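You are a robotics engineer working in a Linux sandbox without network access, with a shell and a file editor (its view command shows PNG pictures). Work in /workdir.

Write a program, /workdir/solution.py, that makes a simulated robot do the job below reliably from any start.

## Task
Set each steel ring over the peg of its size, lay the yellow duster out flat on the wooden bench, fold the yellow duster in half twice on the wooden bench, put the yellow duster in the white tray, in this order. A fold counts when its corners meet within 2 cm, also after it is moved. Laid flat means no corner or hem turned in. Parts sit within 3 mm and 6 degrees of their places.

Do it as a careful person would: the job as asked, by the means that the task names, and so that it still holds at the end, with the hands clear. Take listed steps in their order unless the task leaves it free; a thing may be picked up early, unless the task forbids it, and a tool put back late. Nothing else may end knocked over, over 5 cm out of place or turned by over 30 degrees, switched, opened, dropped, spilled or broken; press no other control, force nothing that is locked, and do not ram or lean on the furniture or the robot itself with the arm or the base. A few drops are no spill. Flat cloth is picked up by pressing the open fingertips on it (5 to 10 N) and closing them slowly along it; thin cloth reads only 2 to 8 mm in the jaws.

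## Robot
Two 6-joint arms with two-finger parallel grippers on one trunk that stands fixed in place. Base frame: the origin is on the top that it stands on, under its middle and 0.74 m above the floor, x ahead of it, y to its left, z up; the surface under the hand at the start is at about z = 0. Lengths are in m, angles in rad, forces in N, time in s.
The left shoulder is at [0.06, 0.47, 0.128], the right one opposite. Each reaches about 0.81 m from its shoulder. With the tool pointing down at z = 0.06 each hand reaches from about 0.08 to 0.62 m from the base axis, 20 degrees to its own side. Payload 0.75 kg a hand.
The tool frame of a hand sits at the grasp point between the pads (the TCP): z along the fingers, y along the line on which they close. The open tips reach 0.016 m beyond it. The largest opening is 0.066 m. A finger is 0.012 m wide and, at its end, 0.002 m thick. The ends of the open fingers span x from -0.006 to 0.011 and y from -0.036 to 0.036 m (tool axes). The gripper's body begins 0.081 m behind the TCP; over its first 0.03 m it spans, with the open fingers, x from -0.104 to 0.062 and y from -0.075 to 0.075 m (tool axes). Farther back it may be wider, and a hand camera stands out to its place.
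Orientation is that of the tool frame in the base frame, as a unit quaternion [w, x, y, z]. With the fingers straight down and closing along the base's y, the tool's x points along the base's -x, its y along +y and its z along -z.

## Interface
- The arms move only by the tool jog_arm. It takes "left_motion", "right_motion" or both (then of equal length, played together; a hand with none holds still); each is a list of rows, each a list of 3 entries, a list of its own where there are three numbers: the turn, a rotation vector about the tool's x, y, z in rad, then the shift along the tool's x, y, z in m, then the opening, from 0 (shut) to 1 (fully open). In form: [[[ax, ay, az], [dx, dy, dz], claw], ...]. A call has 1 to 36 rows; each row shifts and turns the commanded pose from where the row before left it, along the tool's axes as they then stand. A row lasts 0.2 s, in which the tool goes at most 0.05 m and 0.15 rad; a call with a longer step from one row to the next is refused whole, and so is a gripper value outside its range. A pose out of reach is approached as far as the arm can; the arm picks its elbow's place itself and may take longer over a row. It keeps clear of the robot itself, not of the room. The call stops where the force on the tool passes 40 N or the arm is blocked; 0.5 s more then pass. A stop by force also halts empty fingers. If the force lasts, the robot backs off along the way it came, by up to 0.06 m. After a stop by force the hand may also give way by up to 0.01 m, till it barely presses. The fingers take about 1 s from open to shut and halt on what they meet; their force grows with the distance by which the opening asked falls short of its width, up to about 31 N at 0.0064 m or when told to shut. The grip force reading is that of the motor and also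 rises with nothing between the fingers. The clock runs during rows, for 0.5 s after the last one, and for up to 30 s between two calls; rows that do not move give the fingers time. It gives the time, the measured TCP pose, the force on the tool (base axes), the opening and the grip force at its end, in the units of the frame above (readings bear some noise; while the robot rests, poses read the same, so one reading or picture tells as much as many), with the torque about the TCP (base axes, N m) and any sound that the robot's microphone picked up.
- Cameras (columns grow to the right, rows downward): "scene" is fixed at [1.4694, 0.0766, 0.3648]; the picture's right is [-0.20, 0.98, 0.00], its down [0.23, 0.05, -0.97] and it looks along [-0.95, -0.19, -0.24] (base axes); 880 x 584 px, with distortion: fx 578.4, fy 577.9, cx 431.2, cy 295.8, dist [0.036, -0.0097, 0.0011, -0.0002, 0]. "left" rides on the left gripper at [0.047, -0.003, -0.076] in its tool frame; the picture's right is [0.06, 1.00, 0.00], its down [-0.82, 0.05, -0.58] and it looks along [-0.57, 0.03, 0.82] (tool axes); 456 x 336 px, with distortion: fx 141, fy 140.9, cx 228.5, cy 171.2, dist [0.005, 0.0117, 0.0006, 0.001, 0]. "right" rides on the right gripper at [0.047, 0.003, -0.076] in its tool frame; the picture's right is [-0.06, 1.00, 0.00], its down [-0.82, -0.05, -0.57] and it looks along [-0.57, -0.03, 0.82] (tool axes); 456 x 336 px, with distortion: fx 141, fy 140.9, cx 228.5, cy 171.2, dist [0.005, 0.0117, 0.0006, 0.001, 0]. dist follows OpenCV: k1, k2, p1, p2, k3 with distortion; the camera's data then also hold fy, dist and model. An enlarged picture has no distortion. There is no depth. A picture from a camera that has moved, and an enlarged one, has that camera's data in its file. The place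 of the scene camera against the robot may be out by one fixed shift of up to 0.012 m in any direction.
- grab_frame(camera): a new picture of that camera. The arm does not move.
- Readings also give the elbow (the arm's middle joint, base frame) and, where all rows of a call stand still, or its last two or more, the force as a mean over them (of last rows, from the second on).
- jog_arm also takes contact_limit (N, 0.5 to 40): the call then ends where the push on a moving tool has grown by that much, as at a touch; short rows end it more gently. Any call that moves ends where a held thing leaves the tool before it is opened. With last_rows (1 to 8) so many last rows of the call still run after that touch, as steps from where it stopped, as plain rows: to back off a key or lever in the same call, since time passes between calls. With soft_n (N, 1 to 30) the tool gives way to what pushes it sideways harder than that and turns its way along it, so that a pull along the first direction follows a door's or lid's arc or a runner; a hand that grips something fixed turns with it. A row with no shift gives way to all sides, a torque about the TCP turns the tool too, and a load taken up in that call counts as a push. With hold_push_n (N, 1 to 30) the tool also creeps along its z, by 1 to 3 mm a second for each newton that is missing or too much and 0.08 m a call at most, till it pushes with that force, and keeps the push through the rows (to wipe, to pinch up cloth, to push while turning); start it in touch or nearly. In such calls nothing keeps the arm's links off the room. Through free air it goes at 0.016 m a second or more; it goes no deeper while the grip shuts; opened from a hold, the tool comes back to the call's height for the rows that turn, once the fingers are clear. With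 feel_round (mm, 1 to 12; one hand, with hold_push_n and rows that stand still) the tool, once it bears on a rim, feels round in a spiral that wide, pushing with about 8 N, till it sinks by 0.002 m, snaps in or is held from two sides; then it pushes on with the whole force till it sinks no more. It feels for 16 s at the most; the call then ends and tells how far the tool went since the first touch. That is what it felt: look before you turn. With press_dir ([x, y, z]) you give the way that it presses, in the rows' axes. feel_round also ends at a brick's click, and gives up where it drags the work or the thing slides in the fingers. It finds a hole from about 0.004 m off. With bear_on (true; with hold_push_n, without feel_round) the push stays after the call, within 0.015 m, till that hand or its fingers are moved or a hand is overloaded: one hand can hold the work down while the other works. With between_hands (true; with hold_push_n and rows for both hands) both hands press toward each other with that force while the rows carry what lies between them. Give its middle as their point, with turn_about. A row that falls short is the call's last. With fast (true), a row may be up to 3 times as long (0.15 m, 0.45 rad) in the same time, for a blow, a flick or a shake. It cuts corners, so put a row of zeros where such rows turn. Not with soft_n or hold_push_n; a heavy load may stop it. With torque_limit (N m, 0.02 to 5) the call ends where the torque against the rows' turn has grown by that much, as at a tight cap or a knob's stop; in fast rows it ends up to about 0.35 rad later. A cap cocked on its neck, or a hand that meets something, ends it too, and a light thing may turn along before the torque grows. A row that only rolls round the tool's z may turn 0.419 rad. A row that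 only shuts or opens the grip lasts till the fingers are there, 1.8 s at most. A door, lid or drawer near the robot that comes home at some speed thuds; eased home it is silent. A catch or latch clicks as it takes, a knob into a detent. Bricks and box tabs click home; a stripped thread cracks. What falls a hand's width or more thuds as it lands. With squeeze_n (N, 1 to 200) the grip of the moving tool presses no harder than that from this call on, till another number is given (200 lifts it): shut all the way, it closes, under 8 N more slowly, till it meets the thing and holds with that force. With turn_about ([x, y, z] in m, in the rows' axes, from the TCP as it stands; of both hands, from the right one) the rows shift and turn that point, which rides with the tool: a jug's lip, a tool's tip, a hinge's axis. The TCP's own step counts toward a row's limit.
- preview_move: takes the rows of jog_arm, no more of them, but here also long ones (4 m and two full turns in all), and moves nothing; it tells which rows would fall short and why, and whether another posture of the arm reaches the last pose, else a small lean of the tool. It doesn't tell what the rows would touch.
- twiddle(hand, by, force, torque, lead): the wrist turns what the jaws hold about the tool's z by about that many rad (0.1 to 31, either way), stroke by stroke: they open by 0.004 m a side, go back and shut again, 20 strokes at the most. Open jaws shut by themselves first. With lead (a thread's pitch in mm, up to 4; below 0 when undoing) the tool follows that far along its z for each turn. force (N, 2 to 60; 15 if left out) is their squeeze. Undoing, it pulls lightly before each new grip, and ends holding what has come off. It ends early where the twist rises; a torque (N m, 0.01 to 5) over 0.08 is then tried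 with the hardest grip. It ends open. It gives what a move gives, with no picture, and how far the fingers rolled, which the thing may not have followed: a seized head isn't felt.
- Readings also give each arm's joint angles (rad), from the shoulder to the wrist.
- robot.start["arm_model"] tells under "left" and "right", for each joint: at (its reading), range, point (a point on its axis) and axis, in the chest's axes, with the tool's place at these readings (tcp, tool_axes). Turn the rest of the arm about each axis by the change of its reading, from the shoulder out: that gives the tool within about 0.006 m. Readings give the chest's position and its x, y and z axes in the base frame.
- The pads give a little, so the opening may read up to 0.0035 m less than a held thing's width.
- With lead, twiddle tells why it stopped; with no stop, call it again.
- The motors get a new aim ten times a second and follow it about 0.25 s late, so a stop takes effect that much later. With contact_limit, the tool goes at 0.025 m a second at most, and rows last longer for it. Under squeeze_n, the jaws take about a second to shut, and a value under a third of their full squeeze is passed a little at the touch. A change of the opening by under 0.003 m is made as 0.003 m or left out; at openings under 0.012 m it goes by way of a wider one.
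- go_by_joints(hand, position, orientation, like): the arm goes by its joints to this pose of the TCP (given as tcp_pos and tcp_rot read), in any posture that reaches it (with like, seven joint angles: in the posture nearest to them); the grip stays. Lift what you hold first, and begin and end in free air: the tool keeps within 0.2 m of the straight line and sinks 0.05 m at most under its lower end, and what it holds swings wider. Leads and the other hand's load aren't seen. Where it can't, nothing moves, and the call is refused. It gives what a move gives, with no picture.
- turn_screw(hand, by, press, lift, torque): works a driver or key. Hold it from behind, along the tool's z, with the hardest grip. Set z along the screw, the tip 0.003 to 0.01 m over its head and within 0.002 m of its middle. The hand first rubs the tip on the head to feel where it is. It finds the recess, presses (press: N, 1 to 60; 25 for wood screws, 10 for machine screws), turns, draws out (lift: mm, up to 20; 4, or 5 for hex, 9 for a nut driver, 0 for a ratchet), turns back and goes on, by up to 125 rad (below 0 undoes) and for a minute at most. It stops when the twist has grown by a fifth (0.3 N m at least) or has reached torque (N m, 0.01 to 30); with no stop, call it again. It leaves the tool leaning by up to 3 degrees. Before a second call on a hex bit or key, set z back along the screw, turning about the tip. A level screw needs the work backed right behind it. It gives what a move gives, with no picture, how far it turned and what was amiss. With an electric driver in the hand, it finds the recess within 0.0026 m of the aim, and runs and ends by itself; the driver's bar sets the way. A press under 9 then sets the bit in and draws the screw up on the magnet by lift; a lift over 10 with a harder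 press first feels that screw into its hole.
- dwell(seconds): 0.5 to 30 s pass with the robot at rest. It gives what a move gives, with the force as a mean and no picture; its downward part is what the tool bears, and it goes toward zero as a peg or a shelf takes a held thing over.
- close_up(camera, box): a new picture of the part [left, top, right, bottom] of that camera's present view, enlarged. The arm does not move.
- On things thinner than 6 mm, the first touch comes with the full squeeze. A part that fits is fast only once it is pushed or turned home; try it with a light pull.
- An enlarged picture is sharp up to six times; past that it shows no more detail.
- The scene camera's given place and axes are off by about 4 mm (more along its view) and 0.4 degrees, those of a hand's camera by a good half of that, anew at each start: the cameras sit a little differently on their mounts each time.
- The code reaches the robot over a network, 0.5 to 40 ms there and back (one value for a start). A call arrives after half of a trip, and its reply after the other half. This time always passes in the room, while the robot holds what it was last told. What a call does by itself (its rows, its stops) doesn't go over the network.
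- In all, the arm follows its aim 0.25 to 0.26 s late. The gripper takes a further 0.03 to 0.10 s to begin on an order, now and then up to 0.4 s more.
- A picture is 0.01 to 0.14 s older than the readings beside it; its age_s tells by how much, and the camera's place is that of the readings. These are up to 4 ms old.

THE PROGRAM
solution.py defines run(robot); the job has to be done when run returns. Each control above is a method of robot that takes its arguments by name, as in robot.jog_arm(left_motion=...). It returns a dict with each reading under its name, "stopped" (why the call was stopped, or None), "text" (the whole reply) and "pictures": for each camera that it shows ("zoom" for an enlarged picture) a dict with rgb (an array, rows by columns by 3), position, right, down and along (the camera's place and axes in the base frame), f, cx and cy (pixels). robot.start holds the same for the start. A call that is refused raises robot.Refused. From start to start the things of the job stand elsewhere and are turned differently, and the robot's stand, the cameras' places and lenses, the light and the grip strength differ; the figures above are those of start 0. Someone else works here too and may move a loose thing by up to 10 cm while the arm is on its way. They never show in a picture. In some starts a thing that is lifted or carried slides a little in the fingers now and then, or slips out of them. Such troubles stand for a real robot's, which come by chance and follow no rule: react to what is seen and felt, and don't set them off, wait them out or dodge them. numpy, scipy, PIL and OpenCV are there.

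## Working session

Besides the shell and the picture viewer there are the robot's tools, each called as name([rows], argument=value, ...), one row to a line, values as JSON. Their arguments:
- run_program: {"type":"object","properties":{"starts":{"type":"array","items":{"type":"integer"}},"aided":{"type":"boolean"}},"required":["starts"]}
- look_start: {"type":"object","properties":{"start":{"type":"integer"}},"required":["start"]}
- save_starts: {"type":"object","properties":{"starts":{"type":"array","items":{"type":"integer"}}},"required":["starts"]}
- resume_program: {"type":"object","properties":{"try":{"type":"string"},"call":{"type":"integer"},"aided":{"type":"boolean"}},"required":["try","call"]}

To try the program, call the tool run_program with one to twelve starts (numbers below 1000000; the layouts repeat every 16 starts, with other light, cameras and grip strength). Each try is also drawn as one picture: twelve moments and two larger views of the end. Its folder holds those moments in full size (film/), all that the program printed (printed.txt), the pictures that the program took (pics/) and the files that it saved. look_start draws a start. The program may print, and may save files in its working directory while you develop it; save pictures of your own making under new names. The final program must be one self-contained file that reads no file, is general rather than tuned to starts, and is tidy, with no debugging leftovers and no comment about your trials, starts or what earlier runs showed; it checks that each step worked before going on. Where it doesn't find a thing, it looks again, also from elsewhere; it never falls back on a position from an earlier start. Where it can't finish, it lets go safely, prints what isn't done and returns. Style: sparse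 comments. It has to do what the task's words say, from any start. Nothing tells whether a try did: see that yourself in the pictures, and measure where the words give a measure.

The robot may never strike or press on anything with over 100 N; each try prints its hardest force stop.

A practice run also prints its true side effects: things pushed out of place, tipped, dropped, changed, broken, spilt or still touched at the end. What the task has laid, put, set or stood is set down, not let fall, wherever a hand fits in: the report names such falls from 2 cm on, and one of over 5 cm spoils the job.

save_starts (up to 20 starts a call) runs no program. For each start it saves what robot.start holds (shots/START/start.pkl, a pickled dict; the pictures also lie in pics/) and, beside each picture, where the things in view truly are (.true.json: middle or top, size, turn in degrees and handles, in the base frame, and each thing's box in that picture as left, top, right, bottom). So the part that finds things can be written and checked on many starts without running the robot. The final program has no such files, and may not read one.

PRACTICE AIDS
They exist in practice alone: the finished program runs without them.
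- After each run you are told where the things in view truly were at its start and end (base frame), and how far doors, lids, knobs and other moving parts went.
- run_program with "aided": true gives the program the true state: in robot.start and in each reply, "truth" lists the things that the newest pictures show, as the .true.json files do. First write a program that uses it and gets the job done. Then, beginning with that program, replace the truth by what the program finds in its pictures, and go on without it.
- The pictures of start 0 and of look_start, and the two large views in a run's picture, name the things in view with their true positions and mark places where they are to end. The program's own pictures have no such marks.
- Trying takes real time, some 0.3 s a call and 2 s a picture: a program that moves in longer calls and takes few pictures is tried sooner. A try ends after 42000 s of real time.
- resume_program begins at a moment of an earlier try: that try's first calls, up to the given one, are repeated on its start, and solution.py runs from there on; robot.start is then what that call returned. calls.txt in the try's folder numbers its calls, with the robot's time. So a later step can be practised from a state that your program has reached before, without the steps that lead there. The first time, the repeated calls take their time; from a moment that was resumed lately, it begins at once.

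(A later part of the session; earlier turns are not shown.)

```bash
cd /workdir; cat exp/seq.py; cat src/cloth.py
```

```text
import sys,re,ast,numpy as np
for run in sys.argv[1:]:
    out=[]
    for l in open(run+'/log.txt'):
        if l.startswith('SEATED'): out.append('S%d'%(l.split('}')[0].count(',')+1 if '{' in l else 0))
        if l.startswith('SHEET'): cur=re.match(r'SHEET t=(\d+) folds (\d)',l)
        if l.startswith('DUSTER sheet'):
            c=np.array(ast.literal_eval(re.search(r'own (\[\[.*?\]\])',l).group(1))); D=np.linalg.norm(c[:,None]-c,axis=2)
            f=int(cur.group(2)); x='' if not f else '{%d}'%D.max() if f==2 else '{%d,%d}'%tuple(np.sort(D[np.triu_indices(4,1)])[:2])
            out.append(f"{l.split()[3][1:]}{x}")
        if l.startswith('PINCH'): out.append(dict(first='q',trail='t',apex='a',pair='p',middle='m',fold1='F',fold2='G',stow='S',again='A')[l.split()[1]]+('!' if 'FAIL' in l else '')+(l.split()[-2] if l.split()[1] in('fold2','stow') else ''))
        if l.startswith('IRON'): out.append('i')
        if l.startswith('SHORT'): out.append('short')
        if l.startswith('TROUBLE') and out: out.append('<'+' '.join(l.split()[1:])[-14:]+'>')
        if l.startswith('DONE'): out.append('DONE@%d\n     '%float(l.split()[2]))
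    s=' '.join(out); s=re.sub(r'(p|F) \1(?=[ \n])',r'\1',s); s=re.sub(r'(<[^>]*> )\1+',lambda m:m.group(1)+'x%d '%(len(m.group(0))//len(m.group(1))),s); s=re.sub(r'(?<=\bi) (?=i)','',s).replace('q t a','qta')
    print(run.split('start')[-1],s)


NEAR = 0.15
AHEAD, LEFT = level(0.0), level(np.pi / 2)
LOOKOUTS = ((0.3, 0.1), (0.55, 0.1), (0.5, 0.35), (0.4, -0.15))
HOLDS = 0.0008
RIDGE = 0.045
# By how many millimetres each corner of the flat duster may fall short: near right, far right, far left, near left.
BLUNT = (8.0, 4.5, 7.5, 8.0)
STYLES = {"plain": (0.008, [(0.0, 0.06)]), "wipe": (0.009, [(0.022, 0.003), (0.03, 0.055)]),
          "long": (0.009, [(0.04, 0.0), (0.048, 0.055)]), "topple": (0.018, [(0.015, -0.004), (0.036, -0.012), (0.04, 0.05)])}


def across(hand, corner, forward):
    """The yaw that closes the jaws along a corner's middle line and points most nearly forward."""
    yaws = heading(corner.inward) + np.array([0.5, -0.5]) * np.pi
    return max(yaws, key=lambda yaw: level(yaw) @ forward - 9 * (abs(wrap(yaw - hand.bearing(corner.tip))) > 2.6))


def tips_at(hand, point, yaw, tilt=0.0, roll=0.0, give=BOTH):
    """A pose with the lower edge of the fingertips at the point."""
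    pose = hand.pose(np.array(point), yaw, tilt, TIP * UP, 0.006, roll, give)
    return moved(pose, -axes_of(pose)[:, 0] * np.clip(0.025 * pose[4], -0.005, 0.005))


def over(hand, corner, forward, depth, lean=0.0):
    """A pose with the fingertips that far inside a corner, the outer one lower by the lean."""
    yaw = across(hand, corner, forward)
    roll = lean * np.sign(level(yaw + np.pi / 2) @ corner.inward)
    return tips_at(hand, corner.tip + depth * corner.inward, yaw, 0.0, roll, give=TILT)


def strain(hand, corner, forward):
    """How far the tool has to tilt to pinch a corner."""
    with suppress(Trouble):
        if norm((corner.tip - hand.shoulder)[:2]) > 0.21:
            return abs(over(hand, corner, forward, 0.01)[4])
    return np.pi


class Duster:
    """Lays the duster flat, folds it twice and puts it in the tray."""

    def __init__(self, body, survey, stand):
        self.body, self.survey, self.stand = body, survey, stand
        self.lane = stand[1] + 0.375
        self.spot = np.array([0.46, self.lane, 0.0])
        self.floor = {hand: 0.001 for hand in body.hands}
        self.depth = {}
        self.folds = 0
        self.smoothed = False
        self.swept = False
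        self.curled = False
        self.lays = 0
        self.packets = 0
        self.failures = 0
        self.targets = None
        self.hung_by = None
        self.held = None
        self.tray = None
        self.done = False

    def run(self):
        for _ in range(90):
            try:
                self.step(self.overview())
                self.failures = 0
            except Trouble as trouble:
                self.failures += 1
                pass  # PRINT
                log('TROUBLE', trouble)  # dev
                self.let_go()
            if self.done:
                return

    def step(self, sheet):
        size = sides(sheet.frame())
        dev_sheet(self, sheet)  # dev
        if sheet.area > 0.9 and size.min() > 0.27 and self.failures < 2:
            self.folds = 0
            self.smooth(sheet)
        elif self.folds == 1 and size[0] < 0.19 and size[1] < 0.33 and sheet.area > 0.36 and self.failures < 2:
            self.second_fold(sheet)
        elif self.folds == 2 and size.max() < 0.21 and sheet.area > 0.17 and self.failures < 2:
            if self.in_tray(sheet.outline, 0.03).any():
                self.check(sheet)
            else:
                self.tidy(sheet)
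        else:
            self.spread(sheet)

    def smooth(self, sheet):
        """Irons blunt corners, turns the duster over if they stay blunt, and folds it once it lies flat."""
        left, right = self.body.hands
        corners = self.measure(sheet)
        slack = max(0, self.lays - 3)
        blunt = [index for index, corner in enumerate(corners) if corner.flaw > BLUNT[index] + 1.2 * slack]
        straight = (sheet.area > 0.955 - 0.007 * slack and sides(corners).min() > 0.283 - 0.002 * slack
                    and max(sheet.hem(side).max() for side in range(4)) < 0.009 + 0.0015 * slack)
        if not self.smoothed:
            # The far right corner ends up hidden at the bottom, where one that has been bent turns under.
            self.curled, self.smoothed = 1 in blunt, True
            worth = [index for index in blunt if not self.curled or corners[index].flaw > 13]
            for index in worth:
                self.iron((right, left)[index // 2], corners[index])
            if worth:
                return
        if blunt or self.curled or not straight:
            self.lay_again(corners[2], corners[1], 0.004)
        else:
            self.first_fold(sheet, corners)

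    def ground(self, points):
        """Height of what lies under the duster there: the bench, the red board, or the rings on their stand."""
        x, y = np.moveaxis(points[..., :2] - self.stand[:2], -1, 0)
        return np.select([(y > 0.21) | ((x < -0.07) & (y > -0.07)), y > 0.075], [0.0, BOARD], PEG_TOP)

    def look(self, spot, distance):
        hand = self.body.left
        pose = hand.pose(spot, -np.pi / 2, 0.0, eye(distance, 0.13), give=BOTH)
        self.bring(hand, pose, 0.1, grip=JAW, hold=1)
        return self.body.picture(hand, spot, 0.75 / distance)

    def bring(self, hand, pose, height, **options):
        """Travels with one hand; the other gets out of the way unless it holds the duster."""
        if self.body.other(hand).grip > 0.1:
            self.part()
            self.body.alone(hand, pose, height, **options)
        else:
            self.body.travel({hand: pose}, height, **options)

    def part(self):
        """Draws the right hand off sideways where the two stand too close to turn."""
        left, right = self.body.hands
        gap = at(right.aim - left.aim, 0.0)
        if norm(gap) < 0.2:
            lifted = moved(right.aim, 0.02 * unit(gap) + max(0.0, 0.08 - right.aim[2]) * UP)
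            self.body.move({right: [lifted, moved(lifted, -0.22 * LEFT)]})

    def overview(self):
        DEV['tag'] = f'over{self.folds}'  # dev
        for spot in (self.spot, *(at(place, 0.0) for place in LOOKOUTS)):
            with suppress(Trouble):
                for distance in ((0.5, 0.44, 0.32)[self.folds], 0.5, 0.53):
                    sheet = Sheet(self.look(spot, distance), spot, 0.3, 0.002 + 0.002 * self.folds)
                    spot = self.spot = sheet.middle
                    if sheet.whole:
                        break
                return sheet
        raise Trouble("the duster is not to be seen")

    def inspect(self, guesses):
        """Looks straight down on {hand: corner}; gives (hand, sheet, corner) for each that shows."""
        body, found = self.body, []
        poses = {hand: hand.pose(guess.tip, -hand.sign * np.pi / 2, spot=eye(0.2, 0.05), give=BOTH) for hand, guess in guesses.items()}
        for hand, guess in guesses.items():
            other = body.other(hand)
            body.travel({hand: poses[hand], other: moved(poses[other], 0.07 * other.sign * LEFT)}, grip=JAW, hold=1)
            DEV['tag'] = f'inspect{self.folds}'  # dev
            centre = guess.tip + 0.03 * guess.inward
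            sheet = Sheet(body.picture(hand, centre, 2.0), centre, 0.1, 0.002 + 0.002 * self.folds)
            found.append((hand, sheet, sheet.square(guess)))
        return [sighting for sighting in found if sighting[2]]

    def measure(self, sheet):
        """The four corners by a close look at each; the two views of them also tell the arms' errors."""
        left, right = self.body.hands
        rough, marks, flaws = sheet.squared(), {}, {}
        for indices in ({right: 1, left: 2}, {right: 0, left: 3}):
            for hand, close, corner in self.inspect({hand: rough[index] for hand, index in indices.items()}):
                index = indices[hand]
                marks[index], flaws[index] = Mark(np.r_[at(corner.tip, sheet.z), 0.0], sheet.z, 0.001), corner.flaw
                self.survey.add(close.view, marks[index], at(corner.tip, sheet.z))
                if rough[index].flaw < 99:
                    self.survey.add(sheet.view, marks[index], at(rough[index].tip, sheet.z))
        self.survey.solve()
        corners = [Corner(marks[index].place, guess.edges, flaws[index]) if index in marks else Corner(guess.tip, guess.edges, 99.0)
                   for index, guess in enumerate(rough)]
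        dev_measure(self, sheet, rough, corners)  # dev
        return corners

    def follow(self, legs, **options):
        """Moves the hands that hold the duster along a list of {hand: pose}."""
        for _ in range(3):
            if self.body.move({hand: [leg[hand] for leg in legs] for hand in legs[0]}, **options):
                return
            if self.body.stopped:
                break
            nearest = np.argmin([sum(norm((hand.now - pose)[:3]) for hand, pose in leg.items()) for leg in legs])
            legs = legs[nearest + 1:] or legs[-1:]
        raise Trouble("the duster slipped or an arm was held up")

    def sags(self):
        return {hand: np.clip(hand.aim[2] - hand.now[2], -0.005, 0.02) for hand in self.body.hands}

    def let_go(self):
        """Clears the empty hands away, lowers what the others hold and opens them."""
        body = self.body
        holding = [hand for hand in body.hands if hand.grip < 0.1]
        middle = np.mean([hand.tips for hand in holding or body.hands], 0)
        if holding and middle[2] > 0.075:
            with suppress(Trouble):
                for hand in set(body.hands) - set(holding):
                    body.travel({hand: hand.rest})
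            shift = at(np.clip(middle[:2] - [0.7 * middle[2], 0], [0.2, self.lane - 0.1], [0.42, self.lane + 0.15]) - middle[:2], 0.0)
            with suppress(Trouble):
                self.follow([{hand: tips_at(hand, at(hand.tips + shift, 0.04), hand.aim[3], min(0.3, hand.aim[4])) for hand in holding}])
            self.spot = at(middle + shift, 0.0) + 0.08 * AHEAD
        with suppress(Trouble):
            if holding:
                body.move({hand: hand.aim for hand in holding}, grip=0.03)
            for hand in body.hands:
                body.rise(hand, 0.08)
            self.part()
            if body.right.aim[1] > -0.3:
                body.travel({body.right: body.right.rest}, grip=JAW)

    def take(self, corners, forward, opening=0.033, aside=0.0):
        """Looks closely at {hand: corner} and pinches each, or the place that far along its edge."""
        body, seen, places = self.body, dict(corners), {}
        for attempt in range(3):
            looks = {}
            for hand, corner in corners.items():
                place = corner.beside(forward[hand], aside)
                centre = (place.tip + corner.tip) / 2 + 0.015 * place.inward
                looks[hand] = centre, hand.pose(centre, across(hand, place, forward[hand]), spot=eye(0.19 + aside, 0.17 + aside), give=BOTH)
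            if len(looks) == 1:
                self.bring(hand, looks[hand][1], 0.09, grip=JAW, hold=1)
            else:
                body.travel({hand: pose for hand, (centre, pose) in looks.items()}, grip=JAW, hold=1)
            for hand, corner in corners.items():
                DEV['tag'] = f"take {DEV['step']}"  # dev
                sheet = Sheet(body.picture(hand, looks[hand][0], 2.0), corner.beside(forward[hand], aside).tip, 0.12)
                seen[hand] = sheet.near(corner.tip, 0.045) or sheet.foremost(corner)
                if seen[hand] is None:
                    raise Trouble("a corner of the duster is not where it was")
                dev_tip(hand, corner, seen[hand])  # dev
                places[hand] = sheet.beside(seen[hand], forward[hand], aside)
            self.pinch({hand: places[hand] for hand in corners}, forward, opening, opening - 0.004, 0.0013, 6.5 + 1.5 * attempt)
            corners = {hand: seen[hand] for hand in corners if hand.width < HOLDS}
            if not corners:
                return seen
            opening += 0.004
        body.move({hand: hand.aim for hand in corners}, grip=0.03)
        raise Trouble("the duster cannot be pinched there")

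    def press(self, poses, opening, layers, push):
        """Sets the open fingertips down at {hand: pose} until they push that hard."""
        body = self.body
        body.ease({hand: moved(pose, (0.008 + 0.003 * layers) * UP) for hand, pose in poses.items()}, 0.003, grip=opening)
        body.move({hand: moved(hand.aim, (pose[2] + 0.001 * layers + self.floor[hand] - hand.now[2]) * UP)
                   for hand, pose in poses.items()}, speed=0.04)
        for _ in range(6):
            light = [hand for hand in poses if hand.force[2] < push]
            if light:
                body.move({hand: moved(hand.aim, -(push + 2.0 - max(2.0, hand.force[2])) / 2700 * UP) for hand in light})
        DEV['info'] = {hand: f'off {((hand.now - pose)[:3] * 1000).round(1)} roll {(hand.now - pose)[5] * 1000:.0f}/{pose[5] * 1000:.0f} tilt {pose[4]:.2f} F {hand.force[2]}' for hand, pose in poses.items()}  # dev

    def stroke(self, paths, openings):
        """Works the jaws slowly while the hands, from where they press, move as {hand: poses} do."""
        tracks = {hand: [(hand.aim + pose - path[0], opening / JAW) for pose, opening in zip(path, openings)]
                  for hand, path in paths.items()}
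        if not self.body.play({hand: track[1:] + 2 * track[-1:] for hand, track in tracks.items()}):
            self.body.move({hand: hand.aim for hand in paths}, grip=openings[-1])

    def pinch(self, corners, forward, opening, depth, step, push):
        """Pushes the duster's edge up with the outer finger, which stands a step lower, shuts that far inside, and lifts."""
< truncated lines 286-412 >
        DEV['step'], DEV['tag'] = 'apex', 'apex'  # dev
        spot = self.spot = np.array([0.3, self.lane, 0.0])
        sheet = Sheet(self.look(spot, 0.42), spot, 0.25)
        dev_cloth('apex')  # dev
        held = at(right.tips, 0.0)
        corners = [corner for corner in sheet.corners if 0.19 < norm(corner.tip - held) < 0.3 and corner.tip[0] > NEAR + 0.09]
        corner = min(corners, key=lambda corner: corner.flaw - 30 * corner.tip[0], default=None)
        if corner is None:
            raise Trouble("no second corner shows")
        corner = self.take({left: corner}, {left: unit(held - corner.tip)})[left]
        self.lay_out(norm(corner.tip - held) + 0.073)

    def trail(self, hand):
        """Lets the duster hang from one hand and draws it out on the bench, so that a corner trails."""
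        yaw = -hand.sign * np.pi / 2
        start = hand.tips
        path = [((start[0] + 0.27) / 2, start[1], 0.2, 0.3), (0.27, -0.11 * hand.sign, 0.425, 1.0), (0.26, -0.125 * hand.sign, 0.4, 1.0),
                (0.25, 0.02 * hand.sign, 0.34, 0.7), (0.25, 0.2 * hand.sign, 0.19, 0.5), (0.25, 0.38 * hand.sign, 0.04, 0.4)]
        if hand is self.body.right:
            path = path[:3] + [(0.25, 0.0, 0.2, 0.5), (0.25, -0.1, 0.04, 0.3)]
        self.follow([{hand: tips_at(hand, point[:3], yaw, point[3])} for point in path], speed=0.2)
        self.hung_by = at(hand.tips, 0.0)
        self.spot = self.hung_by - 0.13 * hand.sign * LEFT

    def drape(self, width, length, yaws):
        """Hangs the duster between the hands and draws it down on the bench toward the robot."""
        def both(x, z, share, tilt):
            return {hand: tips_at(hand, (x, self.lane + hand.sign * width / 2, z + sags[hand] * (1 - share) * x / start),
                                  np.interp(share, (0, 1), yaws[hand]), tilt * abs(np.sin(yaws[hand][0]))) for hand in yaws}

        knee = NEAR + length - 0.07
        start, sags = knee + 0.24, dict.fromkeys(yaws, 0.0)
        middle = np.mean([hand.tips[0] for hand in yaws])
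        self.follow([both((middle + 0.35) / 2, 0.16, 0, 0.3), both(knee + 0.05, length + 0.06, 0, 0.7),
                     both(start, length + 0.05, 0, 0.9)], hold=1)
        dev_hang(self.body)  # dev
        sags = self.sags()
        self.follow([both(start - 0.01, length + 0.013, 0, 0.9), both(knee + 0.06, length - 0.018, 0, 0.75), both(knee, length - 0.047, 0.15, 0.65),
                     both((knee + NEAR) / 2 + 0.01, length / 2 - 0.005, 0.55, 0.4), both(NEAR + 0.025, 0.035, 1, 0.1)], speed=0.15)

    def lay_out(self, hem):
        """Lays the duster out from two corners with at most that much hem between them."""
        left, right = self.body.hands
        inset = sum(self.depth.values()) / np.sqrt(2)
        width = min(SIDE - 0.002, hem) - inset
        self.drape(width, SIDE - 0.007, {left: (-1.15, -2.3), right: (1.15, 2.3)})
        corners = {hand: Corner((NEAR, self.lane + hand.sign * (width + inset) / 2), [AHEAD, -hand.sign * LEFT]) for hand in (left, right)}
        self.set_down({hand: tips_at(hand, corner.tip + self.depth[hand] * corner.inward, across(hand, corner, -hand.sign * LEFT))
                       for hand, corner in corners.items()},
                      {hand: -corner.inward for hand, corner in corners.items()}, "topple")
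        self.spot = np.array([NEAR + SIDE / 2, self.lane, 0.0])
        self.lays, self.smoothed, self.held = self.lays + 1, False, (corners[left].tip, corners[right].tip)
        for hand, sheet, corner in self.inspect(corners)[::-1]:
            dev_cloth('laid')  # dev
            self.iron(hand, corner)

    def first_fold(self, sheet, corners):
        """Pinches up a ridge across the middle, lifts it until both halves hang, and draws them down with the fold leading."""
        body, (left, right) = self.body, self.body.hands
        DEV['step'] = 'fold1'  # dev
        self.crease({left: halving(sheet, corners, 2), right: halving(sheet, corners, 0)})
        middle, half = at(left.tips + right.tips, 0.0) / 2, at(left.tips - right.tips, 0.0) / 2
        end, swing = np.array([0.41, max(0.1, self.lane - 0.02), 0.0]), np.pi / 2 - heading(half)
        length, yaws = (SIDE - RIDGE) / 2 + 0.009, {hand: hand.aim[3] for hand in body.hands}
        sags = dict.fromkeys(yaws, 0.0)

        def both(point, z, share=1.0):
            return {hand: hand.pose(at(point + hand.sign * turn(share * swing * UP) @ half, z + sags[hand] * (z > 0.02)),
                                    yaw + share * swing, 0.0, TIP * UP, 0.01, give=ROLL) for hand, yaw in yaws.items()}

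        self.follow([both(middle, length + 0.04, 0.0), both(end - 0.275 * AHEAD, length + 0.04)], speed=0.12, hold=2)
        dev_hang(self.body)  # dev
        sags = self.sags()
        self.follow([both(end - run * AHEAD, z) for run, z in ((0.265, length + 0.011), (0.2, length + 0.002), (0.125, length - 0.007),
                                                               (0.08, length - 0.028), (0.02, 0.042))], speed=0.12)
        self.set_down(both(end, 0.001), dict.fromkeys(yaws, AHEAD), "topple")
        self.folds, self.held, self.spot = 1, None, end - 0.07 * AHEAD

    def crease(self, places):
        """Pinches up a ridge between {hand: place}."""
        body, (left, right) = self.body, self.body.hands
        yaws = {hand: heading(hand.sign * (places[right] - places[left])) for hand in places}
        poses = {hand: tips_at(hand, place, yaws[hand], 0.0, 0.009 * np.sin(yaws[hand] - hand.bearing(place)), TILT) for hand, place in places.items()}
        body.travel({hand: moved(pose, 0.04 * UP) for hand, pose in poses.items()}, grip=RIDGE)
        self.press(poses, RIDGE, 1, 8.0)
        self.stroke({hand: [pose] * 12 for hand, pose in poses.items()}, np.linspace(RIDGE, 0.0, 12))
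        body.move({hand: moved(hand.aim, 0.06 * UP) for hand in poses}, speed=0.08)
        for hand in places: dev_pinch(self.body, hand, RIDGE, DEV['info'][hand])  # dev
        if min(left.width, right.width) < HOLDS:
            raise Trouble("the duster cannot be pinched there")

    def closely(self, guess, yaw, aside=0.0, z=0.0):
        """The sheet round a corner of the folded duster, and that corner, as the left hand sees them from close by."""
        hand, centre = self.body.left, guess.tip + 0.03 * guess.inward + aside * level(yaw)
        self.bring(hand, hand.pose(centre, yaw, spot=eye(0.2 + aside, 0.12), give=BOTH), 0.1, grip=JAW, hold=1)
        DEV['tag'] = f"take {DEV['step']}"  # dev
        sheet = Sheet(self.body.picture(hand, centre, 2.0), centre, 0.1 + aside, z + 0.002 + 0.0015 * self.folds)
        corner = sheet.square(guess)
        if corner is None:
            raise Trouble("a corner of the duster is not where it was")
        return sheet, corner

    def second_fold(self, sheet):
        """Takes the strip's left end by the middle of its hem and lays it on the right end, corner on corner."""
        body, hand = self.body, self.body.left
        corners = self.measure(sheet)
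        excess = np.r_[sides(corners) - 2 * [SIDE / 2 + 0.001, SIDE + 0.004], corners[0].flaw / 1000, corners[3].flaw / 1000]
        if excess.max() > self.leeway():
            log('REJECT strip', excess * 1000)  # dev
            self.packets += 1
            self.spread(sheet)
            return
        DEV['step'] = 'fold2'; variant()  # dev
        target, forward = corners[0], unit(corners[2].tip - corners[3].tip)
        close, corner = self.closely(corners[3], heading(forward), 0.03)
        place = close.beside(corner, forward, 0.075)
        self.arch(hand, place, forward)
        self.pinch({hand: place}, {hand: forward}, V['open2'], V['open2'] - 0.0045, 0.0018, 8.0)
        self.depth[hand] = V['open2'] - 0.0105
        if hand.width < 0.0026 - 0.001 * self.failures:
            self.set_down({hand: over(hand, place, forward, self.depth[hand])}, {hand: -place.inward}, "long")
            raise Trouble("both layers of the duster could not be pinched")
        start = hand.aim

        def landing():
            way = unit(target.tip - corner.tip)
            mirror = np.eye(3) - 2 * np.outer(way, way)
            hem = Corner(target.tip + mirror @ (place.tip - corner.tip), place.edges @ mirror)
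            return over(hand, hem, forward, self.depth[hand]), -hem.inward

        def arc(*legs):
            poses = [(start + (landing()[0] - start) * share, z) for share, z in legs]
            self.follow([{hand: tips_at(hand, at(pose, z), pose[3])} for pose, z in poses], speed=0.14, hold=1)

        arc((0.12, 0.105), (0.37, 0.135), (0.6, 0.12))
        DEV['tag'] = 'mid back'; body.picture(hand, corner.tip + 0.03 * corner.inward, 1.5); dev_packet('mid'); DEV['tag'] = 'mid fold2'  # dev
        centre = target.tip + 0.03 * target.inward
        seen = Sheet(body.picture(hand, centre, 1.8), centre, 0.09, 0.0035).square(target)
        log('TARGET', None if seen is None else (((seen.tip - target.tip) * 1000).round(1), round(seen.flaw)), 'place', ((place.tip - corner.tip) * 1000).round(1), 'tips', target.tip, corner.tip)  # dev
        target = seen or target
        arc((0.8, 0.078), (0.91, 0.052))
        pose, outward = landing()
        self.set_down({hand: moved(pose, 0.004 * UP)}, {hand: outward}, V['down2'])
        self.targets = [target, Corner(corners[1].tip + target.tip - corners[0].tip, corners[1].edges)]
        self.folds, self.packets, self.spot = 2, self.packets + 1, target.tip + 0.1 * target.inward
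        self.swept = self.smoothed = False

    def arch(self, hand, place, forward):
        """Pinches up the upper hem and lets it go: left arched, it does not slide up the finger at the next pinch."""
        openings = np.linspace(V['open1'], 0.0, 8)
        path = [over(hand, place, forward, V['pin1'] - width / 2) for width in openings]
        self.press({hand: path[0]}, openings[0], 3, 7.0)
        self.stroke({hand: path}, openings)
        self.body.shift(hand, 0.012 * UP, speed=0.06)
        dev_pinch(self.body, hand, openings[0], 'arch ' + DEV['info'][hand])  # dev
        self.body.move({hand: hand.aim}, grip=0.016)
        self.body.shift(hand, 0.03 * UP, speed=0.1)
        DEV['tag'] = 'arched'; self.body.picture(hand, place.tip + 0.02 * place.inward, 1.8)  # dev

    def leeway(self):
        """How far a fold may look out of true; after several that were, a poorer one has to do."""
        return 0.0105 + 0.004 * max(0, self.packets - 3) ** 2

    def tidy(self, sheet):
        """Smooths the packet's open corner, and stows it if its corners meet; else it has to be folded anew."""
        hand, corners = self.body.left, sheet.squared()
        DEV['step'] = 'tidy'  # dev
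        close, corner = self.closely(corners[0], hand.bearing(corners[0].tip))
        stagger = close.stagger(corner)
        beyond = [(target.tip - seen.tip) @ target.edges.T for target, seen in zip(self.targets, (corner, corners[1]))]
        excess = np.r_[stagger, corner.flaw / 700, beyond[0], 0.6 * beyond[1], 1.4 * (sides(corners) - SIDE / 2)]
        dev_excess(self, corner, excess, 'ironed' if self.smoothed else 'laid')  # dev
        if stagger[0] > 0.03 and not self.swept:
            self.swept = True
            self.sweep(hand, self.targets[0].beside(AHEAD, 0.035))
        elif not self.smoothed:
            self.smoothed = True
            self.iron(hand, corner)
        elif excess.max() < self.leeway():
            self.stow(corners[2])
        else:
            log('REJECT packet')  # dev
            self.spread(sheet)

    def sweep(self, hand, place):
        """Brushes a lip that lies folded back on the packet out over its edge."""
        poses = [moved(over(hand, place, AHEAD, depth), (z + self.floor[hand]) * UP) for depth, z in ((0.085, 0.008), (-0.012, 0.008), (-0.02, 0.06))]
        self.bring(hand, moved(poses[0], 0.05 * UP), 0.07, grip=0.012)
        self.body.ease({hand: poses[0]}, 0.003)
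        self.body.move({hand: [moved(pose, (hand.aim - hand.now)[:3]) for pose in poses[1:]]}, speed=0.07)
        log('SWEEP')  # dev

    def check(self, sheet):
        """Done if the packet lies within the tray and its corners still meet."""
        self.see_tray()
        DEV['step'] = 'check'  # dev
        guess = sheet.squared()[0]
        close, corner = self.closely(guess, self.body.left.bearing(guess.tip), z=0.003)
        excess = np.r_[close.stagger(corner), corner.flaw / 700]
        dev_excess(self, corner, excess, 'stowed')  # dev
        self.done = self.in_tray(sheet.outline, 0.008).all() and excess.max() < self.leeway() + 0.004
        if not self.done:
            log('REJECT tray')  # dev
            self.spread(sheet)

    def in_tray(self, points, margin):
        if self.tray is None:
            return np.zeros(len(points), bool)
        return abs((points - self.tray[:3]) @ turn(self.tray[3] * UP)).max(1) < TRAY + margin

    def see_tray(self):
        DEV['tag'] = 'tray'  # dev
        for place in ((0.55, self.lane + 0.25), (0.45, 0.42), (0.55, 0.1)):
            spot = at(place, 0.0)
            self.tray = find_tray(self.look(spot, 0.42), spot, 0.3)
            if self.tray is not None:
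                return
        raise Trouble("the tray is not to be seen")

    def stow(self, guess):
        """Shuts the jaws across the packet's closed corner and tows it along the bench and in over a corner of the tray."""
        hand, yaw = self.body.left, heading(-guess.inward)
        self.see_tray()
        DEV['step'] = 'stow'  # dev
        corner = self.closely(guess, yaw)[1]
        pose = tips_at(hand, corner.tip + (corner.flaw / 1000 + 0.028) * corner.inward, yaw, give=TILT)
        self.press({hand: pose}, JAW, 5, 5.0)
        self.stroke({hand: [pose] * 15}, np.linspace(JAW, 0.0, 15))
        self.body.shift(hand, 0.022 * UP, speed=0.08)
        dev_pinch(self.body, hand, JAW, DEV['info'][hand]); dev_packet('up')  # dev
        if hand.width < HOLDS:
            raise Trouble("the duster cannot be pinched there")
        middle, point = self.tray[:3], at(hand.tips, 0.0)
        way = level(self.tray[3] + np.pi / 4 + np.pi / 2 * np.round((heading(middle - point) - self.tray[3] - np.pi / 4) / (np.pi / 2)))
        tail, legs = point + 0.12 * corner.inward, []
        while (run := (point - middle) @ way) < 0.055:
            axis = heading(point - tail)
            point = point + 0.02 * level(axis + np.clip(wrap(heading(middle + (run + 0.06) * way - point) - axis), -0.8, 0.8))
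            tail = point + 0.12 * unit(tail - point)
            z = np.interp(run, (-0.27, -0.21, -0.06, 0.05), (0.027, 0.052, 0.052, 0.028)) + self.floor[hand]
            legs.append({hand: tips_at(hand, at(point, z), heading(point - tail))})
        self.follow(legs, speed=0.11)
        self.set_down({hand: tips_at(hand, middle + 0.085 * way, heading(way))}, {hand: way}, "plain")
        self.spot = middle
```

```bash
cd /workdir; for s in runs/029_start*; do echo "== $s"; grep -E "SEATED|DONE|TROUBLE|REJECT|PINCH fold2|PACKET|SWEEP|^V|Traceback|Error" $s/log.txt | cut -c1-200; done | head -220
```

```text
== runs/029_start144
TROUBLE the 12 mm ring slipped out
TROUBLE the 12 mm ring slipped out
SEATED {8, 12, 16, 20, 24, 30} 253.7 OFF [ 0.002  -0.0017 -0.    ]
V {'open1': 0.036, 'pin1': 0.04, 'open2': 0.046, 'down2': 'wipe'}
PINCH fold2 left 36 arch off [ 1.  -0.2  2.1] roll 0/-0 tilt 0.00 F 11.6 w 1.9 OK
PINCH fold2 left 46 step 1.8 off [1.9 1.6 1.5] roll 6/-39 tilt 0.00 F 9.3 w 2.1 OK
TROUBLE both layers of the duster could not be pinched
REJECT strip [-0.8064 -5.8892 -0.0907 -1.4245 10.5755  4.6189]
TROUBLE no second corner shows
V {'open1': 0.042, 'pin1': 0.046, 'open2': 0.046, 'down2': 'wipe'}
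PINCH fold2 left 42 arch off [1.1 0.  1.8] roll 0/-0 tilt 0.00 F 8.2 w 1.9 OK
PINCH fold2 left 46 step 1.8 off [1.4 2.1 1.2] roll 2/-39 tilt 0.00 F 10.2 w 2.5 OK
TROUBLE both layers of the duster could not be pinched
V {'open1': 0.04, 'pin1': 0.045, 'open2': 0.042, 'down2': 'wipe'}
== runs/029_start145
TROUBLE the 12 mm ring slipped out
SEATED {8, 12, 16, 20, 24, 30} 244.5 OFF [-0.0028  0.0008 -0.0001]
V {'open1': 0.042, 'pin1': 0.046, 'open2': 0.046, 'down2': 'wipe'}
PINCH fold2 left 42 arch off [2.9 0.9 1.5] roll 3/-0 tilt 0.00 F 7.8 w 2.0 OK
PINCH fold2 left 46 step 1.8 off [1.1 1.6 1.1] roll 3/-39 tilt 0.00 F 9.4 w 2.7 OK
PACKET fold2 mid own [[280, -43, 1], [283, -36, 2], [301, 104, 124], [292, 100, 138]] spread 198 open 0.26 top 0.144
PACKET tidy laid own [[280, -43, 1], [282, -36, 2], [287, -34, 17], [283, -40, 6]] spread 20 open 0.27 top 0.034 excess [7, 1, 2, 0, -1, 0, -1, 0, 5, 0, 5] leeway 10.5
PACKET tidy ironed own [[281, -45, 1], [283, -38, 1], [283, -41, 10], [282, -43, 2]] spread 10 open 0.27 top 0.023 excess [3, 1, 3, -2, 3, 2, 2, 2, 8, 0, 8] leeway 10.5
PACKET stow up own [[291, -31, 1], [292, -25, 1], [290, -24, 10], [293, -28, 2]] spread 11 open 0.21 top 0.036
PACKET check stowed own [[550, 296, 5], [546, 300, 5], [548, 304, 12], [550, 298, 6]] spread 11 open 0.25 top 0.024 excess [5, 2, 3] leeway 10.5
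DONE True 506.7
REJECT strip [ 2.5709 -1.5425 11.1542  2.6399  6.1917  4.218 ]
== runs/029_start146
TROUBLE the 30 mm ring slipped out
SEATED {8, 12, 16, 20, 24, 30} 214.2 OFF [-0.003  0.004  0.   ]
V {'open1': 0.04, 'pin1': 0.045, 'open2': 0.042, 'down2': 'wipe'}
PINCH fold2 left 40 arch off [0.4 0.7 1.7] roll 0/-0 tilt 0.00 F 8.0 w 2.3 OK
PINCH fold2 left 42 step 1.8 off [-0.2  0.6  1. ] roll -1/-43 tilt 0.00 F 10.4 w 2.4 OK
TROUBLE both layers of the duster could not be pinched
V {'open1': 0.036, 'pin1': 0.04, 'open2': 0.046, 'down2': 'long'}
PINCH fold2 left 36 arch off [0.6 0.3 1.3] roll -1/-0 tilt 0.00 F 7.0 w 2.3 OK
PINCH fold2 left 46 step 1.8 off [-0.1  0.6  0.7] roll -1/-39 tilt 0.00 F 10.2 w 2.4 OK
PACKET fold2 mid own [[294, -15, 1], [331, 142, 98], [304, 135, 123], [284, 6, 10]] spread 194 open 0.24 top 0.14
PACKET tidy laid own [[294, -15, 1], [330, 55, 14], [306, -33, 45], [282, 3, 4]] spread 96 open 0.26 top 0.045 excess [89, 70, 6, 0, 16, 9, 0, 2, -2, 15, 18] leeway 10.5
SWEEP
PACKET tidy laid own [[308, -63, 1], [300, -84, 8], [320, -101, 9], [292, -49, 1]] spread 60 open 0.28 top 0.043 excess [23, 16, 14, -18, 93, 22, 8, 12, 12, 13, 25] leeway 10.5
PACKET tidy ironed own [[313, -60, 1], [304, -84, 1], [325, -101, 1], [296, -47, 1]] spread 61 open 0.28 top 0.041 excess [21, 17, 20, -24, 95, 22, 10, 10, 17, 11, 33] leeway 10.5
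REJECT packet
TROUBLE no second corner shows
V {'open1': 0.042, 'pin1': 0.046, 'open2': 0.046, 'down2': 'long'}
PINCH fold2 left 42 arch off [1.  0.4 1.1] roll -1/-0 tilt 0.00 F 10.9 w 2.0 OK
PINCH fold2 left 46 step 1.8 off [0.1 1.9 0.5] roll 2/-39 tilt 0.00 F 11.0 w 2.1 OK
TROUBLE both layers of the duster could not be pinched
REJECT strip [ 1.944   0.9693 -5.9497  0.0646 12.0208 -1.2503]
== runs/029_start147
TROUBLE the 16 mm ring was not gripped well
TROUBLE the 24 mm ring slipped out
SEATED {8, 12, 16, 20, 24, 30} 214.4 OFF [ 0.0039  0.0015 -0.    ]
V {'open1': 0.036, 'pin1': 0.04, 'open2': 0.046, 'down2': 'long'}
PINCH fold2 left 36 arch off [ 0.1 -0.3  1.1] roll 4/-0 tilt 0.00 F 7.9 w 1.9 OK
PINCH fold2 left 46 step 1.8 off [-2.6  0.6  0.6] roll -7/-39 tilt 0.00 F 9.1 w 2.7 OK
PACKET fold2 mid own [[303, 92, 134], [278, -38, 7], [279, -43, 8], [296, 92, 130]] spread 186 open 0.26 top 0.148
PACKET tidy laid own [[286, -36, 12], [277, -39, 5], [279, -43, 6], [284, -40, 15]] spread 12 open 0.27 top 0.019 excess [7, 3, 1, -2, -2, 1, -1, 2, 2, 3, 4] leeway 10.5
PACKET tidy ironed own [[283, -40, 11], [278, -41, 4], [279, -45, 4], [284, -43, 12]] spread 10 open 0.26 top 0.018 excess [5, 1, 1, -3, 0, 2, 1, 3, 2, 3, 3] leeway 10.5
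PACKET stow up own [[293, -36, 11], [291, -39, 4], [291, -42, 4], [295, -39, 11]] spread 9 open 0.21 top 0.03
PACKET check stowed own [[550, 271, 17], [544, 266, 9], [546, 263, 9], [552, 268, 18]] spread 12 open 0.25 top 0.027 excess [5, 2, 1] leeway 10.5
DONE True 758.9
== runs/029_start152
TROUBLE the 20 mm ring was not gripped well
TROUBLE the 20 mm ring was not gripped well
TROUBLE the 20 mm ring was not gripped well
TROUBLE the 8 mm peg is not where it was
TROUBLE the 20 mm ring is not where it was
TROUBLE the 20 mm ring was not gripped well
TROUBLE the 20 mm ring is not where it was
SEATED {8, 12, 16, 20, 24, 30} 455.1 OFF [0.0022 0.0016 0.0005]
V {'open1': 0.042, 'pin1': 0.046, 'open2': 0.046, 'down2': 'long'}
PINCH fold2 left 42 arch off [ 0.8 -0.   1.6] roll -3/-0 tilt 0.00 F 8.8 w 2.5 OK
PINCH fold2 left 46 step 1.8 off [ 0.3 -0.9  1.4] roll -6/-39 tilt 0.00 F 9.1 w 2.3 OK
TROUBLE both layers of the duster could not be pinched
V {'open1': 0.04, 'pin1': 0.045, 'open2': 0.042, 'down2': 'long'}
PINCH fold2 left 40 arch off [ 1.1 -0.5  2.7] roll -3/-0 tilt 0.00 F 7.6 w 1.9 OK
PINCH fold2 left 42 step 1.8 off [-0.5  1.   1.4] roll -1/-43 tilt 0.00 F 8.8 w 2.1 OK
PACKET fold2 mid own [[273, -28, 9], [279, -21, 1], [327, 136, 91], [309, 110, 132]] spread 191 open 0.27 top 0.147
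PACKET tidy laid own [[273, -28, 8], [279, -22, 1], [293, -13, 31], [308, -38, 26]] spread 41 open 0.25 top 0.05 excess [69, 70, 2, -3, 3, 5, 2, 5, -10, 3, -7] leeway 10.5
SWEEP
PACKET tidy laid own [[296, -117, 7], [301, -109, 1], [314, -101, 29], [334, -120, 26]] spread 43 open 0.25 top 0.047 excess [83, 70, 15, -26, 104, 46, 14, 4, 1, 4, -2] leeway 10.5
PACKET tidy ironed own [[306, -120, 8], [309, -113, 1], [315, -120, 21], [342, -124, 24]] spread 42 open 0.25 top 0.04 excess [37, 67, 9, -34, 102, 45, 19, 3, -1, 3, -2] leeway 10.5
REJECT packet
V {'open1': 0.036, 'pin1': 0.04, 'open2': 0.046, 'down2': 'wipe'}
PINCH fold2 left 36 arch off [0.1 0.6 1.3] roll -2/-0 tilt 0.00 F 8.9 w 3.8 OK
PINCH fold2 left 46 step 1.8 off [-1.4  0.7  0.9] roll -1/-39 tilt 0.00 F 8.7 w 7.6 OK
PACKET fold2 mid own [[302, 86, 126], [323, 90, 122], [296, -38, 2], [309, -44, 12]] spread 178 open 0.25 top 0.139
PACKET tidy laid own [[317, -42, 20], [330, -34, 7], [295, -38, 2], [308, -46, 11]] spread 36 open 0.26 top 0.036 excess [18, 73, 5, -3, 1, 2, 16, 13, 5, 7, 3] leeway 10.5
PACKET tidy ironed own [[317, -46, 14], [332, -33, 5], [297, -38, 2], [310, -46, 10]] spread 35 open 0.26 top 0.034 excess [16, 73, 4, -5, 0, 1, 18, 13, 7, 7, 3] leeway 10.5
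REJECT packet
TROUBLE no second corner shows
== runs/029_start153
SEATED {8, 12, 16, 20, 24, 30} 313.8 OFF [ 0.0007  0.0024 -0.    ]
V {'open1': 0.04, 'pin1': 0.045, 'open2': 0.042, 'down2': 'long'}
PINCH fold2 left 40 arch off [ 0.8  2.  -0.8] roll -1/-0 tilt 0.00 F 7.2 w 2.0 OK
PINCH fold2 left 42 step 1.8 off [ 0.7  0.5 -1.4] roll 4/-43 tilt 0.00 F 11.4 w 2.6 OK
PACKET fold2 mid own [[291, 19, 4], [312, 109, 101], [292, 128, 128], [285, 24, 12]] spread 165 open 0.27 top 0.142
PACKET tidy laid own [[291, 19, 4], [311, 46, 4], [317, -10, 7], [285, 24, 12]] spread 56 open 0.26 top 0.029 excess [49, 34, 20, 1, 14, 0, 0, 4, -5, 3, 17] leeway 10.5
SWEEP
PACKET tidy laid own [[291, 19, 3], [312, 14, 3], [314, -20, 5], [285, 24, 12]] spread 53 open 0.26 top 0.023 excess [36, 26, 24, -1, 33, 15, 1, 3, 14, 9, 18] leeway 10.5
PACKET tidy ironed own [[294, 18, 3], [317, 13, 2], [317, -19, 5], [288, 23, 12]] spread 52 open 0.27 top 0.021 excess [34, 25, 23, -5, 34, 13, 3, 3, 13, 10, 21] leeway 10.5
REJECT packet
== runs/029_start154
TROUBLE the 30 mm ring slipped out
TROUBLE the 30 mm ring slipped out
SEATED {8, 12, 16, 20, 24, 30} 248.3 OFF [ 0.0006 -0.0022 -0.0001]
V {'open1': 0.036, 'pin1': 0.04, 'open2': 0.046, 'down2': 'wipe'}
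PINCH fold2 left 36 arch off [ 0.9 -0.6  1.8] roll -4/-0 tilt 0.00 F 8.9 w 2.0 OK
PINCH fold2 left 46 step 1.8 off [-0.4 -0.4  1.1] roll -5/-39 tilt 0.00 F 11.0 w 7.0 OK
PACKET fold2 mid own [[288, -39, 1], [290, -24, 17], [296, 97, 105], [353, 198, 1]] spread 246 open 0.33 top 0.139
PACKET tidy laid own [[288, -39, 1], [291, -24, 17], [332, 31, 16], [347, 171, 3]] spread 218 open 0.31 top 0.03 excess [39, 70, 3, 1, 0, -3, -3, 4, 83, 0, 84] leeway 10.5
SWEEP
V {'open1': 0.042, 'pin1': 0.046, 'open2': 0.046, 'down2': 'wipe'}
PINCH fold2 left 42 arch off [ 0.6 -0.8  2.2] roll -7/-0 tilt 0.00 F 9.0 w 2.0 OK
PINCH fold2 left 46 step 1.8 off [ 1.6 -0.6  1.2] roll -2/-39 tilt 0.00 F 10.4 w 2.3 OK
TROUBLE both layers of the duster could not be pinched
V {'open1': 0.04, 'pin1': 0.045, 'open2': 0.042, 'down2': 'wipe'}
PINCH fold2 left 40 arch off [0.2 0.  1.7] roll -2/-0 tilt 0.00 F 8.9 w 2.3 OK
PINCH fold2 left 42 step 1.8 off [-0.5  0.3  1.2] roll -1/-43 tilt 0.00 F 10.5 w 2.3 OK
PACKET fold2 mid own [[302, 129, 136], [335, 130, 83], [296, -21, 9], [280, 9, 7]] spread 197 open 0.25 top 0.156
== runs/029_start155
TROUBLE the 8 mm ring slipped out
TROUBLE the 24 mm ring is not where it was
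TROUBLE the 24 mm ring slipped out
SEATED {8, 12, 16, 20, 24, 30} 300.1 OFF [0.0032 0.0017 0.0001]
V {'open1': 0.042, 'pin1': 0.046, 'open2': 0.046, 'down2': 'wipe'}
PINCH fold2 left 42 arch off [ 1.3 -0.8  1.2] roll -3/-0 tilt 0.00 F 7.5 w 2.0 OK
PINCH fold2 left 46 step 1.8 off [0.8 1.7 0.2] roll -5/-39 tilt 0.00 F 8.2 w 2.1 OK
TROUBLE both layers of the duster could not be pinched
V {'open1': 0.04, 'pin1': 0.045, 'open2': 0.042, 'down2': 'wipe'}
PINCH fold2 left 40 arch off [-0.5 -0.3  0.5] roll -7/-0 tilt 0.00 F 9.4 w 2.3 OK
PINCH fold2 left 42 step 1.8 off [1.2 0.2 0. ] roll -13/-43 tilt 0.00 F 9.1 w 1.7 OK
PACKET fold2 mid own [[274, -18, 4], [280, -18, 1], [305, 147, 89], [317, 134, 104]] spread 189 open 0.28 top 0.14
PACKET tidy laid own [[272, -20, 2], [278, -20, 1], [258, 4, 8], [277, -19, 26]] spread 35 open 0.28 top 0.038 excess [32, 70, 23, 16, 8, -2, -1, 23, -2, 14, 22] leeway 10.5
SWEEP
PACKET tidy laid own [[301, -101, 2], [307, -99, 1], [279, -89, 10], [305, -100, 25]] spread 32 open 0.28 top 0.036 excess [30, 16, 19, -19, 99, 15, 11, 25, 7, 14, 17] leeway 10.5
PACKET tidy ironed own [[307, -103, 2], [311, -99, 1], [284, -91, 9], [308, -107, 16]] spread 30 open 0.28 top 0.035 excess [28, 13, 13, -25, 99, 13, 12, 23, 9, 13, 17] leeway 10.5
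REJECT packet
V {'open1': 0.036, 'pin1': 0.04, 'open2': 0.046, 'down2': 'long'}
PINCH fold2 left 36 arch off [-0.2  0.1  1.3] roll -2/-0 tilt 0.00 F 7.8 w 1.9 OK
PINCH fold2 left 46 step 1.8 off [-0.7  1.1  0.3] roll -4/-39 tilt 0.00 F 10.2 w 2.7 OK
PACKET fold2 mid own [[280, -41, 1], [308, 101, 98], [282, 83, 122], [277, -37, 1]] spread 174 open 0.27 top 0.136
PACKET tidy laid own [[280, -42, 1], [279, -57, 3], [285, -75, 4], [275, -38, 1]] spread 38 open 0.29 top 0.02 excess [12, 8, 9, 1, 32, 16, 0, 4, 21, 1, 25] leeway 10.5
PACKET tidy ironed own [[285, -41, 1], [281, -60, 1], [288, -79, 2], [281, -37, 1]] spread 43 open 0.28 top 0.022 excess [8, 6, 6, -4, 34, 16, 2, 5, 22, 2, 28] leeway 10.5
REJECT packet
TROUBLE the duster slipped or an arm was held up
== runs/029_start156
TROUBLE the 8 mm ring slipped out
TROUBLE the 20 mm ring slipped out
SEATED {8, 12, 16, 20, 24, 30} 247.0 OFF [0.0045 0.0028 0.    ]
V {'open1': 0.04, 'pin1': 0.045, 'open2': 0.042, 'down2': 'wipe'}
PINCH fold2 left 40 arch off [-0.5  1.   2.1] roll -2/-0 tilt 0.00 F 8.7 w 1.6 OK
PINCH fold2 left 42 step 1.8 off [0.8 0.9 1.5] roll 3/-43 tilt 0.00 F 8.0 w 2.7 OK
PACKET fold2 mid own [[279, -46, 2], [296, 107, 110], [277, 94, 129], [270, -44, 1]] spread 189 open 0.27 top 0.13
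PACKET tidy laid own [[279, -46, 2], [272, -31, 8], [276, -51, 5], [270, -45, 1]] spread 21 open 0.26 top 0.025 excess [15, 1, 2, -2, 2, -1, 2, 3, -3, 4, 1] leeway 10.5
PACKET tidy ironed own [[282, -46, 2], [272, -34, 3], [279, -52, 3], [273, -45, 1]] spread 19 open 0.26 top 0.024 excess [14, 2, 4, -4, 3, -1, 3, 3, -1, 4, 2] leeway 10.5
REJECT packet
V {'open1': 0.036, 'pin1': 0.04, 'open2': 0.046, 'down2': 'long'}
PINCH fold2 left 36 arch off [0.8 0.9 1.8] roll -3/-0 tilt 0.00 F 7.1 w 2.2 OK
PINCH fold2 left 46 step 1.8 off [0.7 0.5 1.4] roll 4/-39 tilt 0.00 F 11.4 w 2.2 OK
TROUBLE both layers of the duster could not be pinched
REJECT strip [ 0.3502 -8.4197  0.9182  1.8545  3.5381 11.1566]
TROUBLE a corner of the duster is not where it was
TROUBLE no second corner shows
== runs/029_start157
TROUBLE the 30 mm ring slipped out
SEATED {8, 12, 16, 20, 24, 30} 257.9 OFF [-0.0014 -0.0025  0.    ]
V {'open1': 0.036, 'pin1': 0.04, 'open2': 0.046, 'down2': 'long'}
PINCH fold2 left 36 arch off [0.3 1.8 0.8] roll 5/-0 tilt 0.00 F 8.8 w 2.1 OK
PINCH fold2 left 46 step 1.8 off [1.1 0.1 0.1] roll 4/-39 tilt 0.00 F 9.2 w 2.3 OK
TROUBLE both layers of the duster could not be pinched
V {'open1': 0.042, 'pin1': 0.046, 'open2': 0.046, 'down2': 'long'}
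PINCH fold2 left 42 arch off [3.2 1.8 0.6] roll 1/-0 tilt 0.00 F 8.3 w 2.3 OK
PINCH fold2 left 46 step 1.8 off [-0.7  0.8  0.3] roll 2/-39 tilt 0.00 F 11.1 w 2.3 OK
PACKET fold2 mid own [[275, 6, 4], [304, 149, 139], [320, 144, 115], [279, 12, 2]] spread 199 open 0.25 top 0.145
PACKET tidy laid own [[276, 6, 2], [277, -22, 1], [286, -23, 7], [279, 12, 1]] spread 36 open 0.28 top 0.013 excess [2, 2, 6, 1, 28, 15, 0, 1, 21, 1, 23] leeway 10.5
PACKET tidy ironed own [[279, 7, 1], [285, -19, 1], [289, -23, 7], [283, 13, 1]] spread 37 open 0.28 top 0.013 excess [3, 4, 8, -4, 28, 13, 2, 1, 21, 1, 24] leeway 10.5
REJECT packet
TROUBLE no second corner shows
V {'open1': 0.04, 'pin1': 0.045, 'open2': 0.042, 'down2': 'long'}
PINCH fold2 left 40 arch off [3.7 1.  0.8] roll 1/-0 tilt 0.00 F 9.0 w 1.8 OK
PINCH fold2 left 42 step 1.8 off [0.  0.6 0.3] roll 3/-43 tilt 0.00 F 9.0 w 2.8 OK
PACKET fold2 mid own [[277, -35, 6], [332, 86, 37], [303, 52, 150], [267, -15, 12]] spread 170 open 0.27 top 0.15
PACKET tidy laid own [[276, -35, 5], [293, 40, 4], [291, -78, 3], [267, -15, 11]] spread 118 open 0.28 top 0.043 excess [74, 26, 16, -5, 35, 22, -5, -2, 35, 0, 54] leeway 10.5
SWEEP
PACKET tidy laid own [[282, -69, 4], [299, -45, 4], [308, -108, 4], [269, -52, 10]] spread 69 open 0.28 top 0.032 excess [54, 77, 19, -19, 70, 25, 1, -3, 32, -1, 53] leeway 10.5
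PACKET tidy ironed own [[288, -68, 4], [303, -43, 4], [314, -106, 5], [274, -51, 10]] spread 68 open 0.28 top 0.032 excess [52, 26, 17, -27, 68, 22, 4, -3, 31, -2, 53] leeway 10.5
REJECT packet
== runs/029_start158
TROUBLE the 12 mm peg is not where it was
TROUBLE the 12 mm ring was not gripped well
TROUBLE the 12 mm ring is not where it was
SEATED {8, 12, 16, 20, 24, 30} 247.3 OFF [ 0.0029  0.0017 -0.    ]
V {'open1': 0.042, 'pin1': 0.046, 'open2': 0.046, 'down2': 'long'}
PINCH fold2 left 42 arch off [2.5 1.6 2.6] roll 1/-0 tilt 0.00 F 7.6 w 2.3 OK
PINCH fold2 left 46 step 1.8 off [1.  1.  2.2] roll 1/-39 tilt 0.00 F 11.0 w 2.3 OK
TROUBLE both layers of the duster could not be pinched
V {'open1': 0.04, 'pin1': 0.045, 'open2': 0.042, 'down2': 'long'}
PINCH fold2 left 40 arch off [0.3 1.2 2.5] roll 4/-0 tilt 0.00 F 7.9 w 2.3 OK
PINCH fold2 left 42 step 1.8 off [-0.4  1.3  2.2] roll -2/-43 tilt 0.00 F 11.0 w 2.3 OK
PACKET fold2 mid own [[276, 7, 2], [281, 7, 1], [332, 148, 119], [333, 142, 121]] spread 192 open 0.24 top 0.153
PACKET tidy laid own [[276, 6, 2], [281, 7, 1], [288, -18, 23], [290, -17, 21]] spread 34 open 0.26 top 0.03 excess [12, 6, 3, 2, 16, 13, -1, 3, 12, 1, 7] leeway 10.5
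PACKET tidy ironed own [[277, 4, 2], [282, 6, 1], [283, -27, 5], [287, -30, 5]] spread 37 open 0.27 top 0.018 excess [6, 3, 2, 0, 28, 14, 0, 3, 19, 3, 21] leeway 10.5
REJECT packet
V {'open1': 0.036, 'pin1': 0.04, 'open2': 0.046, 'down2': 'wipe'}
PINCH fold2 left 36 arch off [1.2 1.3 2.2] roll 4/-0 tilt 0.00 F 9.3 w 1.9 OK
PINCH fold2 left 46 step 1.8 off [0.9 3.  1.9] roll -0/-39 tilt 0.00 F 10.3 w 1.9 OK
TROUBLE both layers of the duster could not be pinched
V {'open1': 0.042, 'pin1': 0.046, 'open2': 0.046, 'down2': 'wipe'}
PINCH fold2 left 42 arch off [1.8 0.3 1.9] roll -3/-0 tilt 0.00 F 10.0 w 1.9 OK
PINCH fold2 left 46 step 1.8 off [-2.2  2.6  1.5] roll -1/-39 tilt 0.00 F 8.8 w 1.9 OK
PACKET fold2 mid own [[319, 140, 101], [279, -8, 4], [292, -20, 1], [320, 133, 100]] spread 191 open 0.25 top 0.138
PACKET tidy laid own [[310, 42, 14], [276, -14, 5], [288, -27, 1], [339, 59, 15]] spread 101 open 0.24 top 0.033 excess [54, 64, 9, 5, 5, 9, 1, 9, -17, 5, -13] leeway 10.5
SWEEP
PACKET tidy laid own [[302, -26, 18], [293, -63, 3], [309, -70, 1], [308, 1, 9]] spread 71 open 0.24 top 0.035 excess [28, 55, 10, -16, 52, 5, 10, 10, -22, 6, -20] leeway 10.5
PACKET tidy ironed own [[295, -78, 11], [293, -63, 3], [309, -71, 1], [298, -1, 15]] spread 77 open 0.24 top 0.037 excess [82, 64, -11, -17, 53, 6, 10, 6, -23, 4, -20] leeway 10.5
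REJECT packet
TROUBLE the duster slipped or an arm was held up
```

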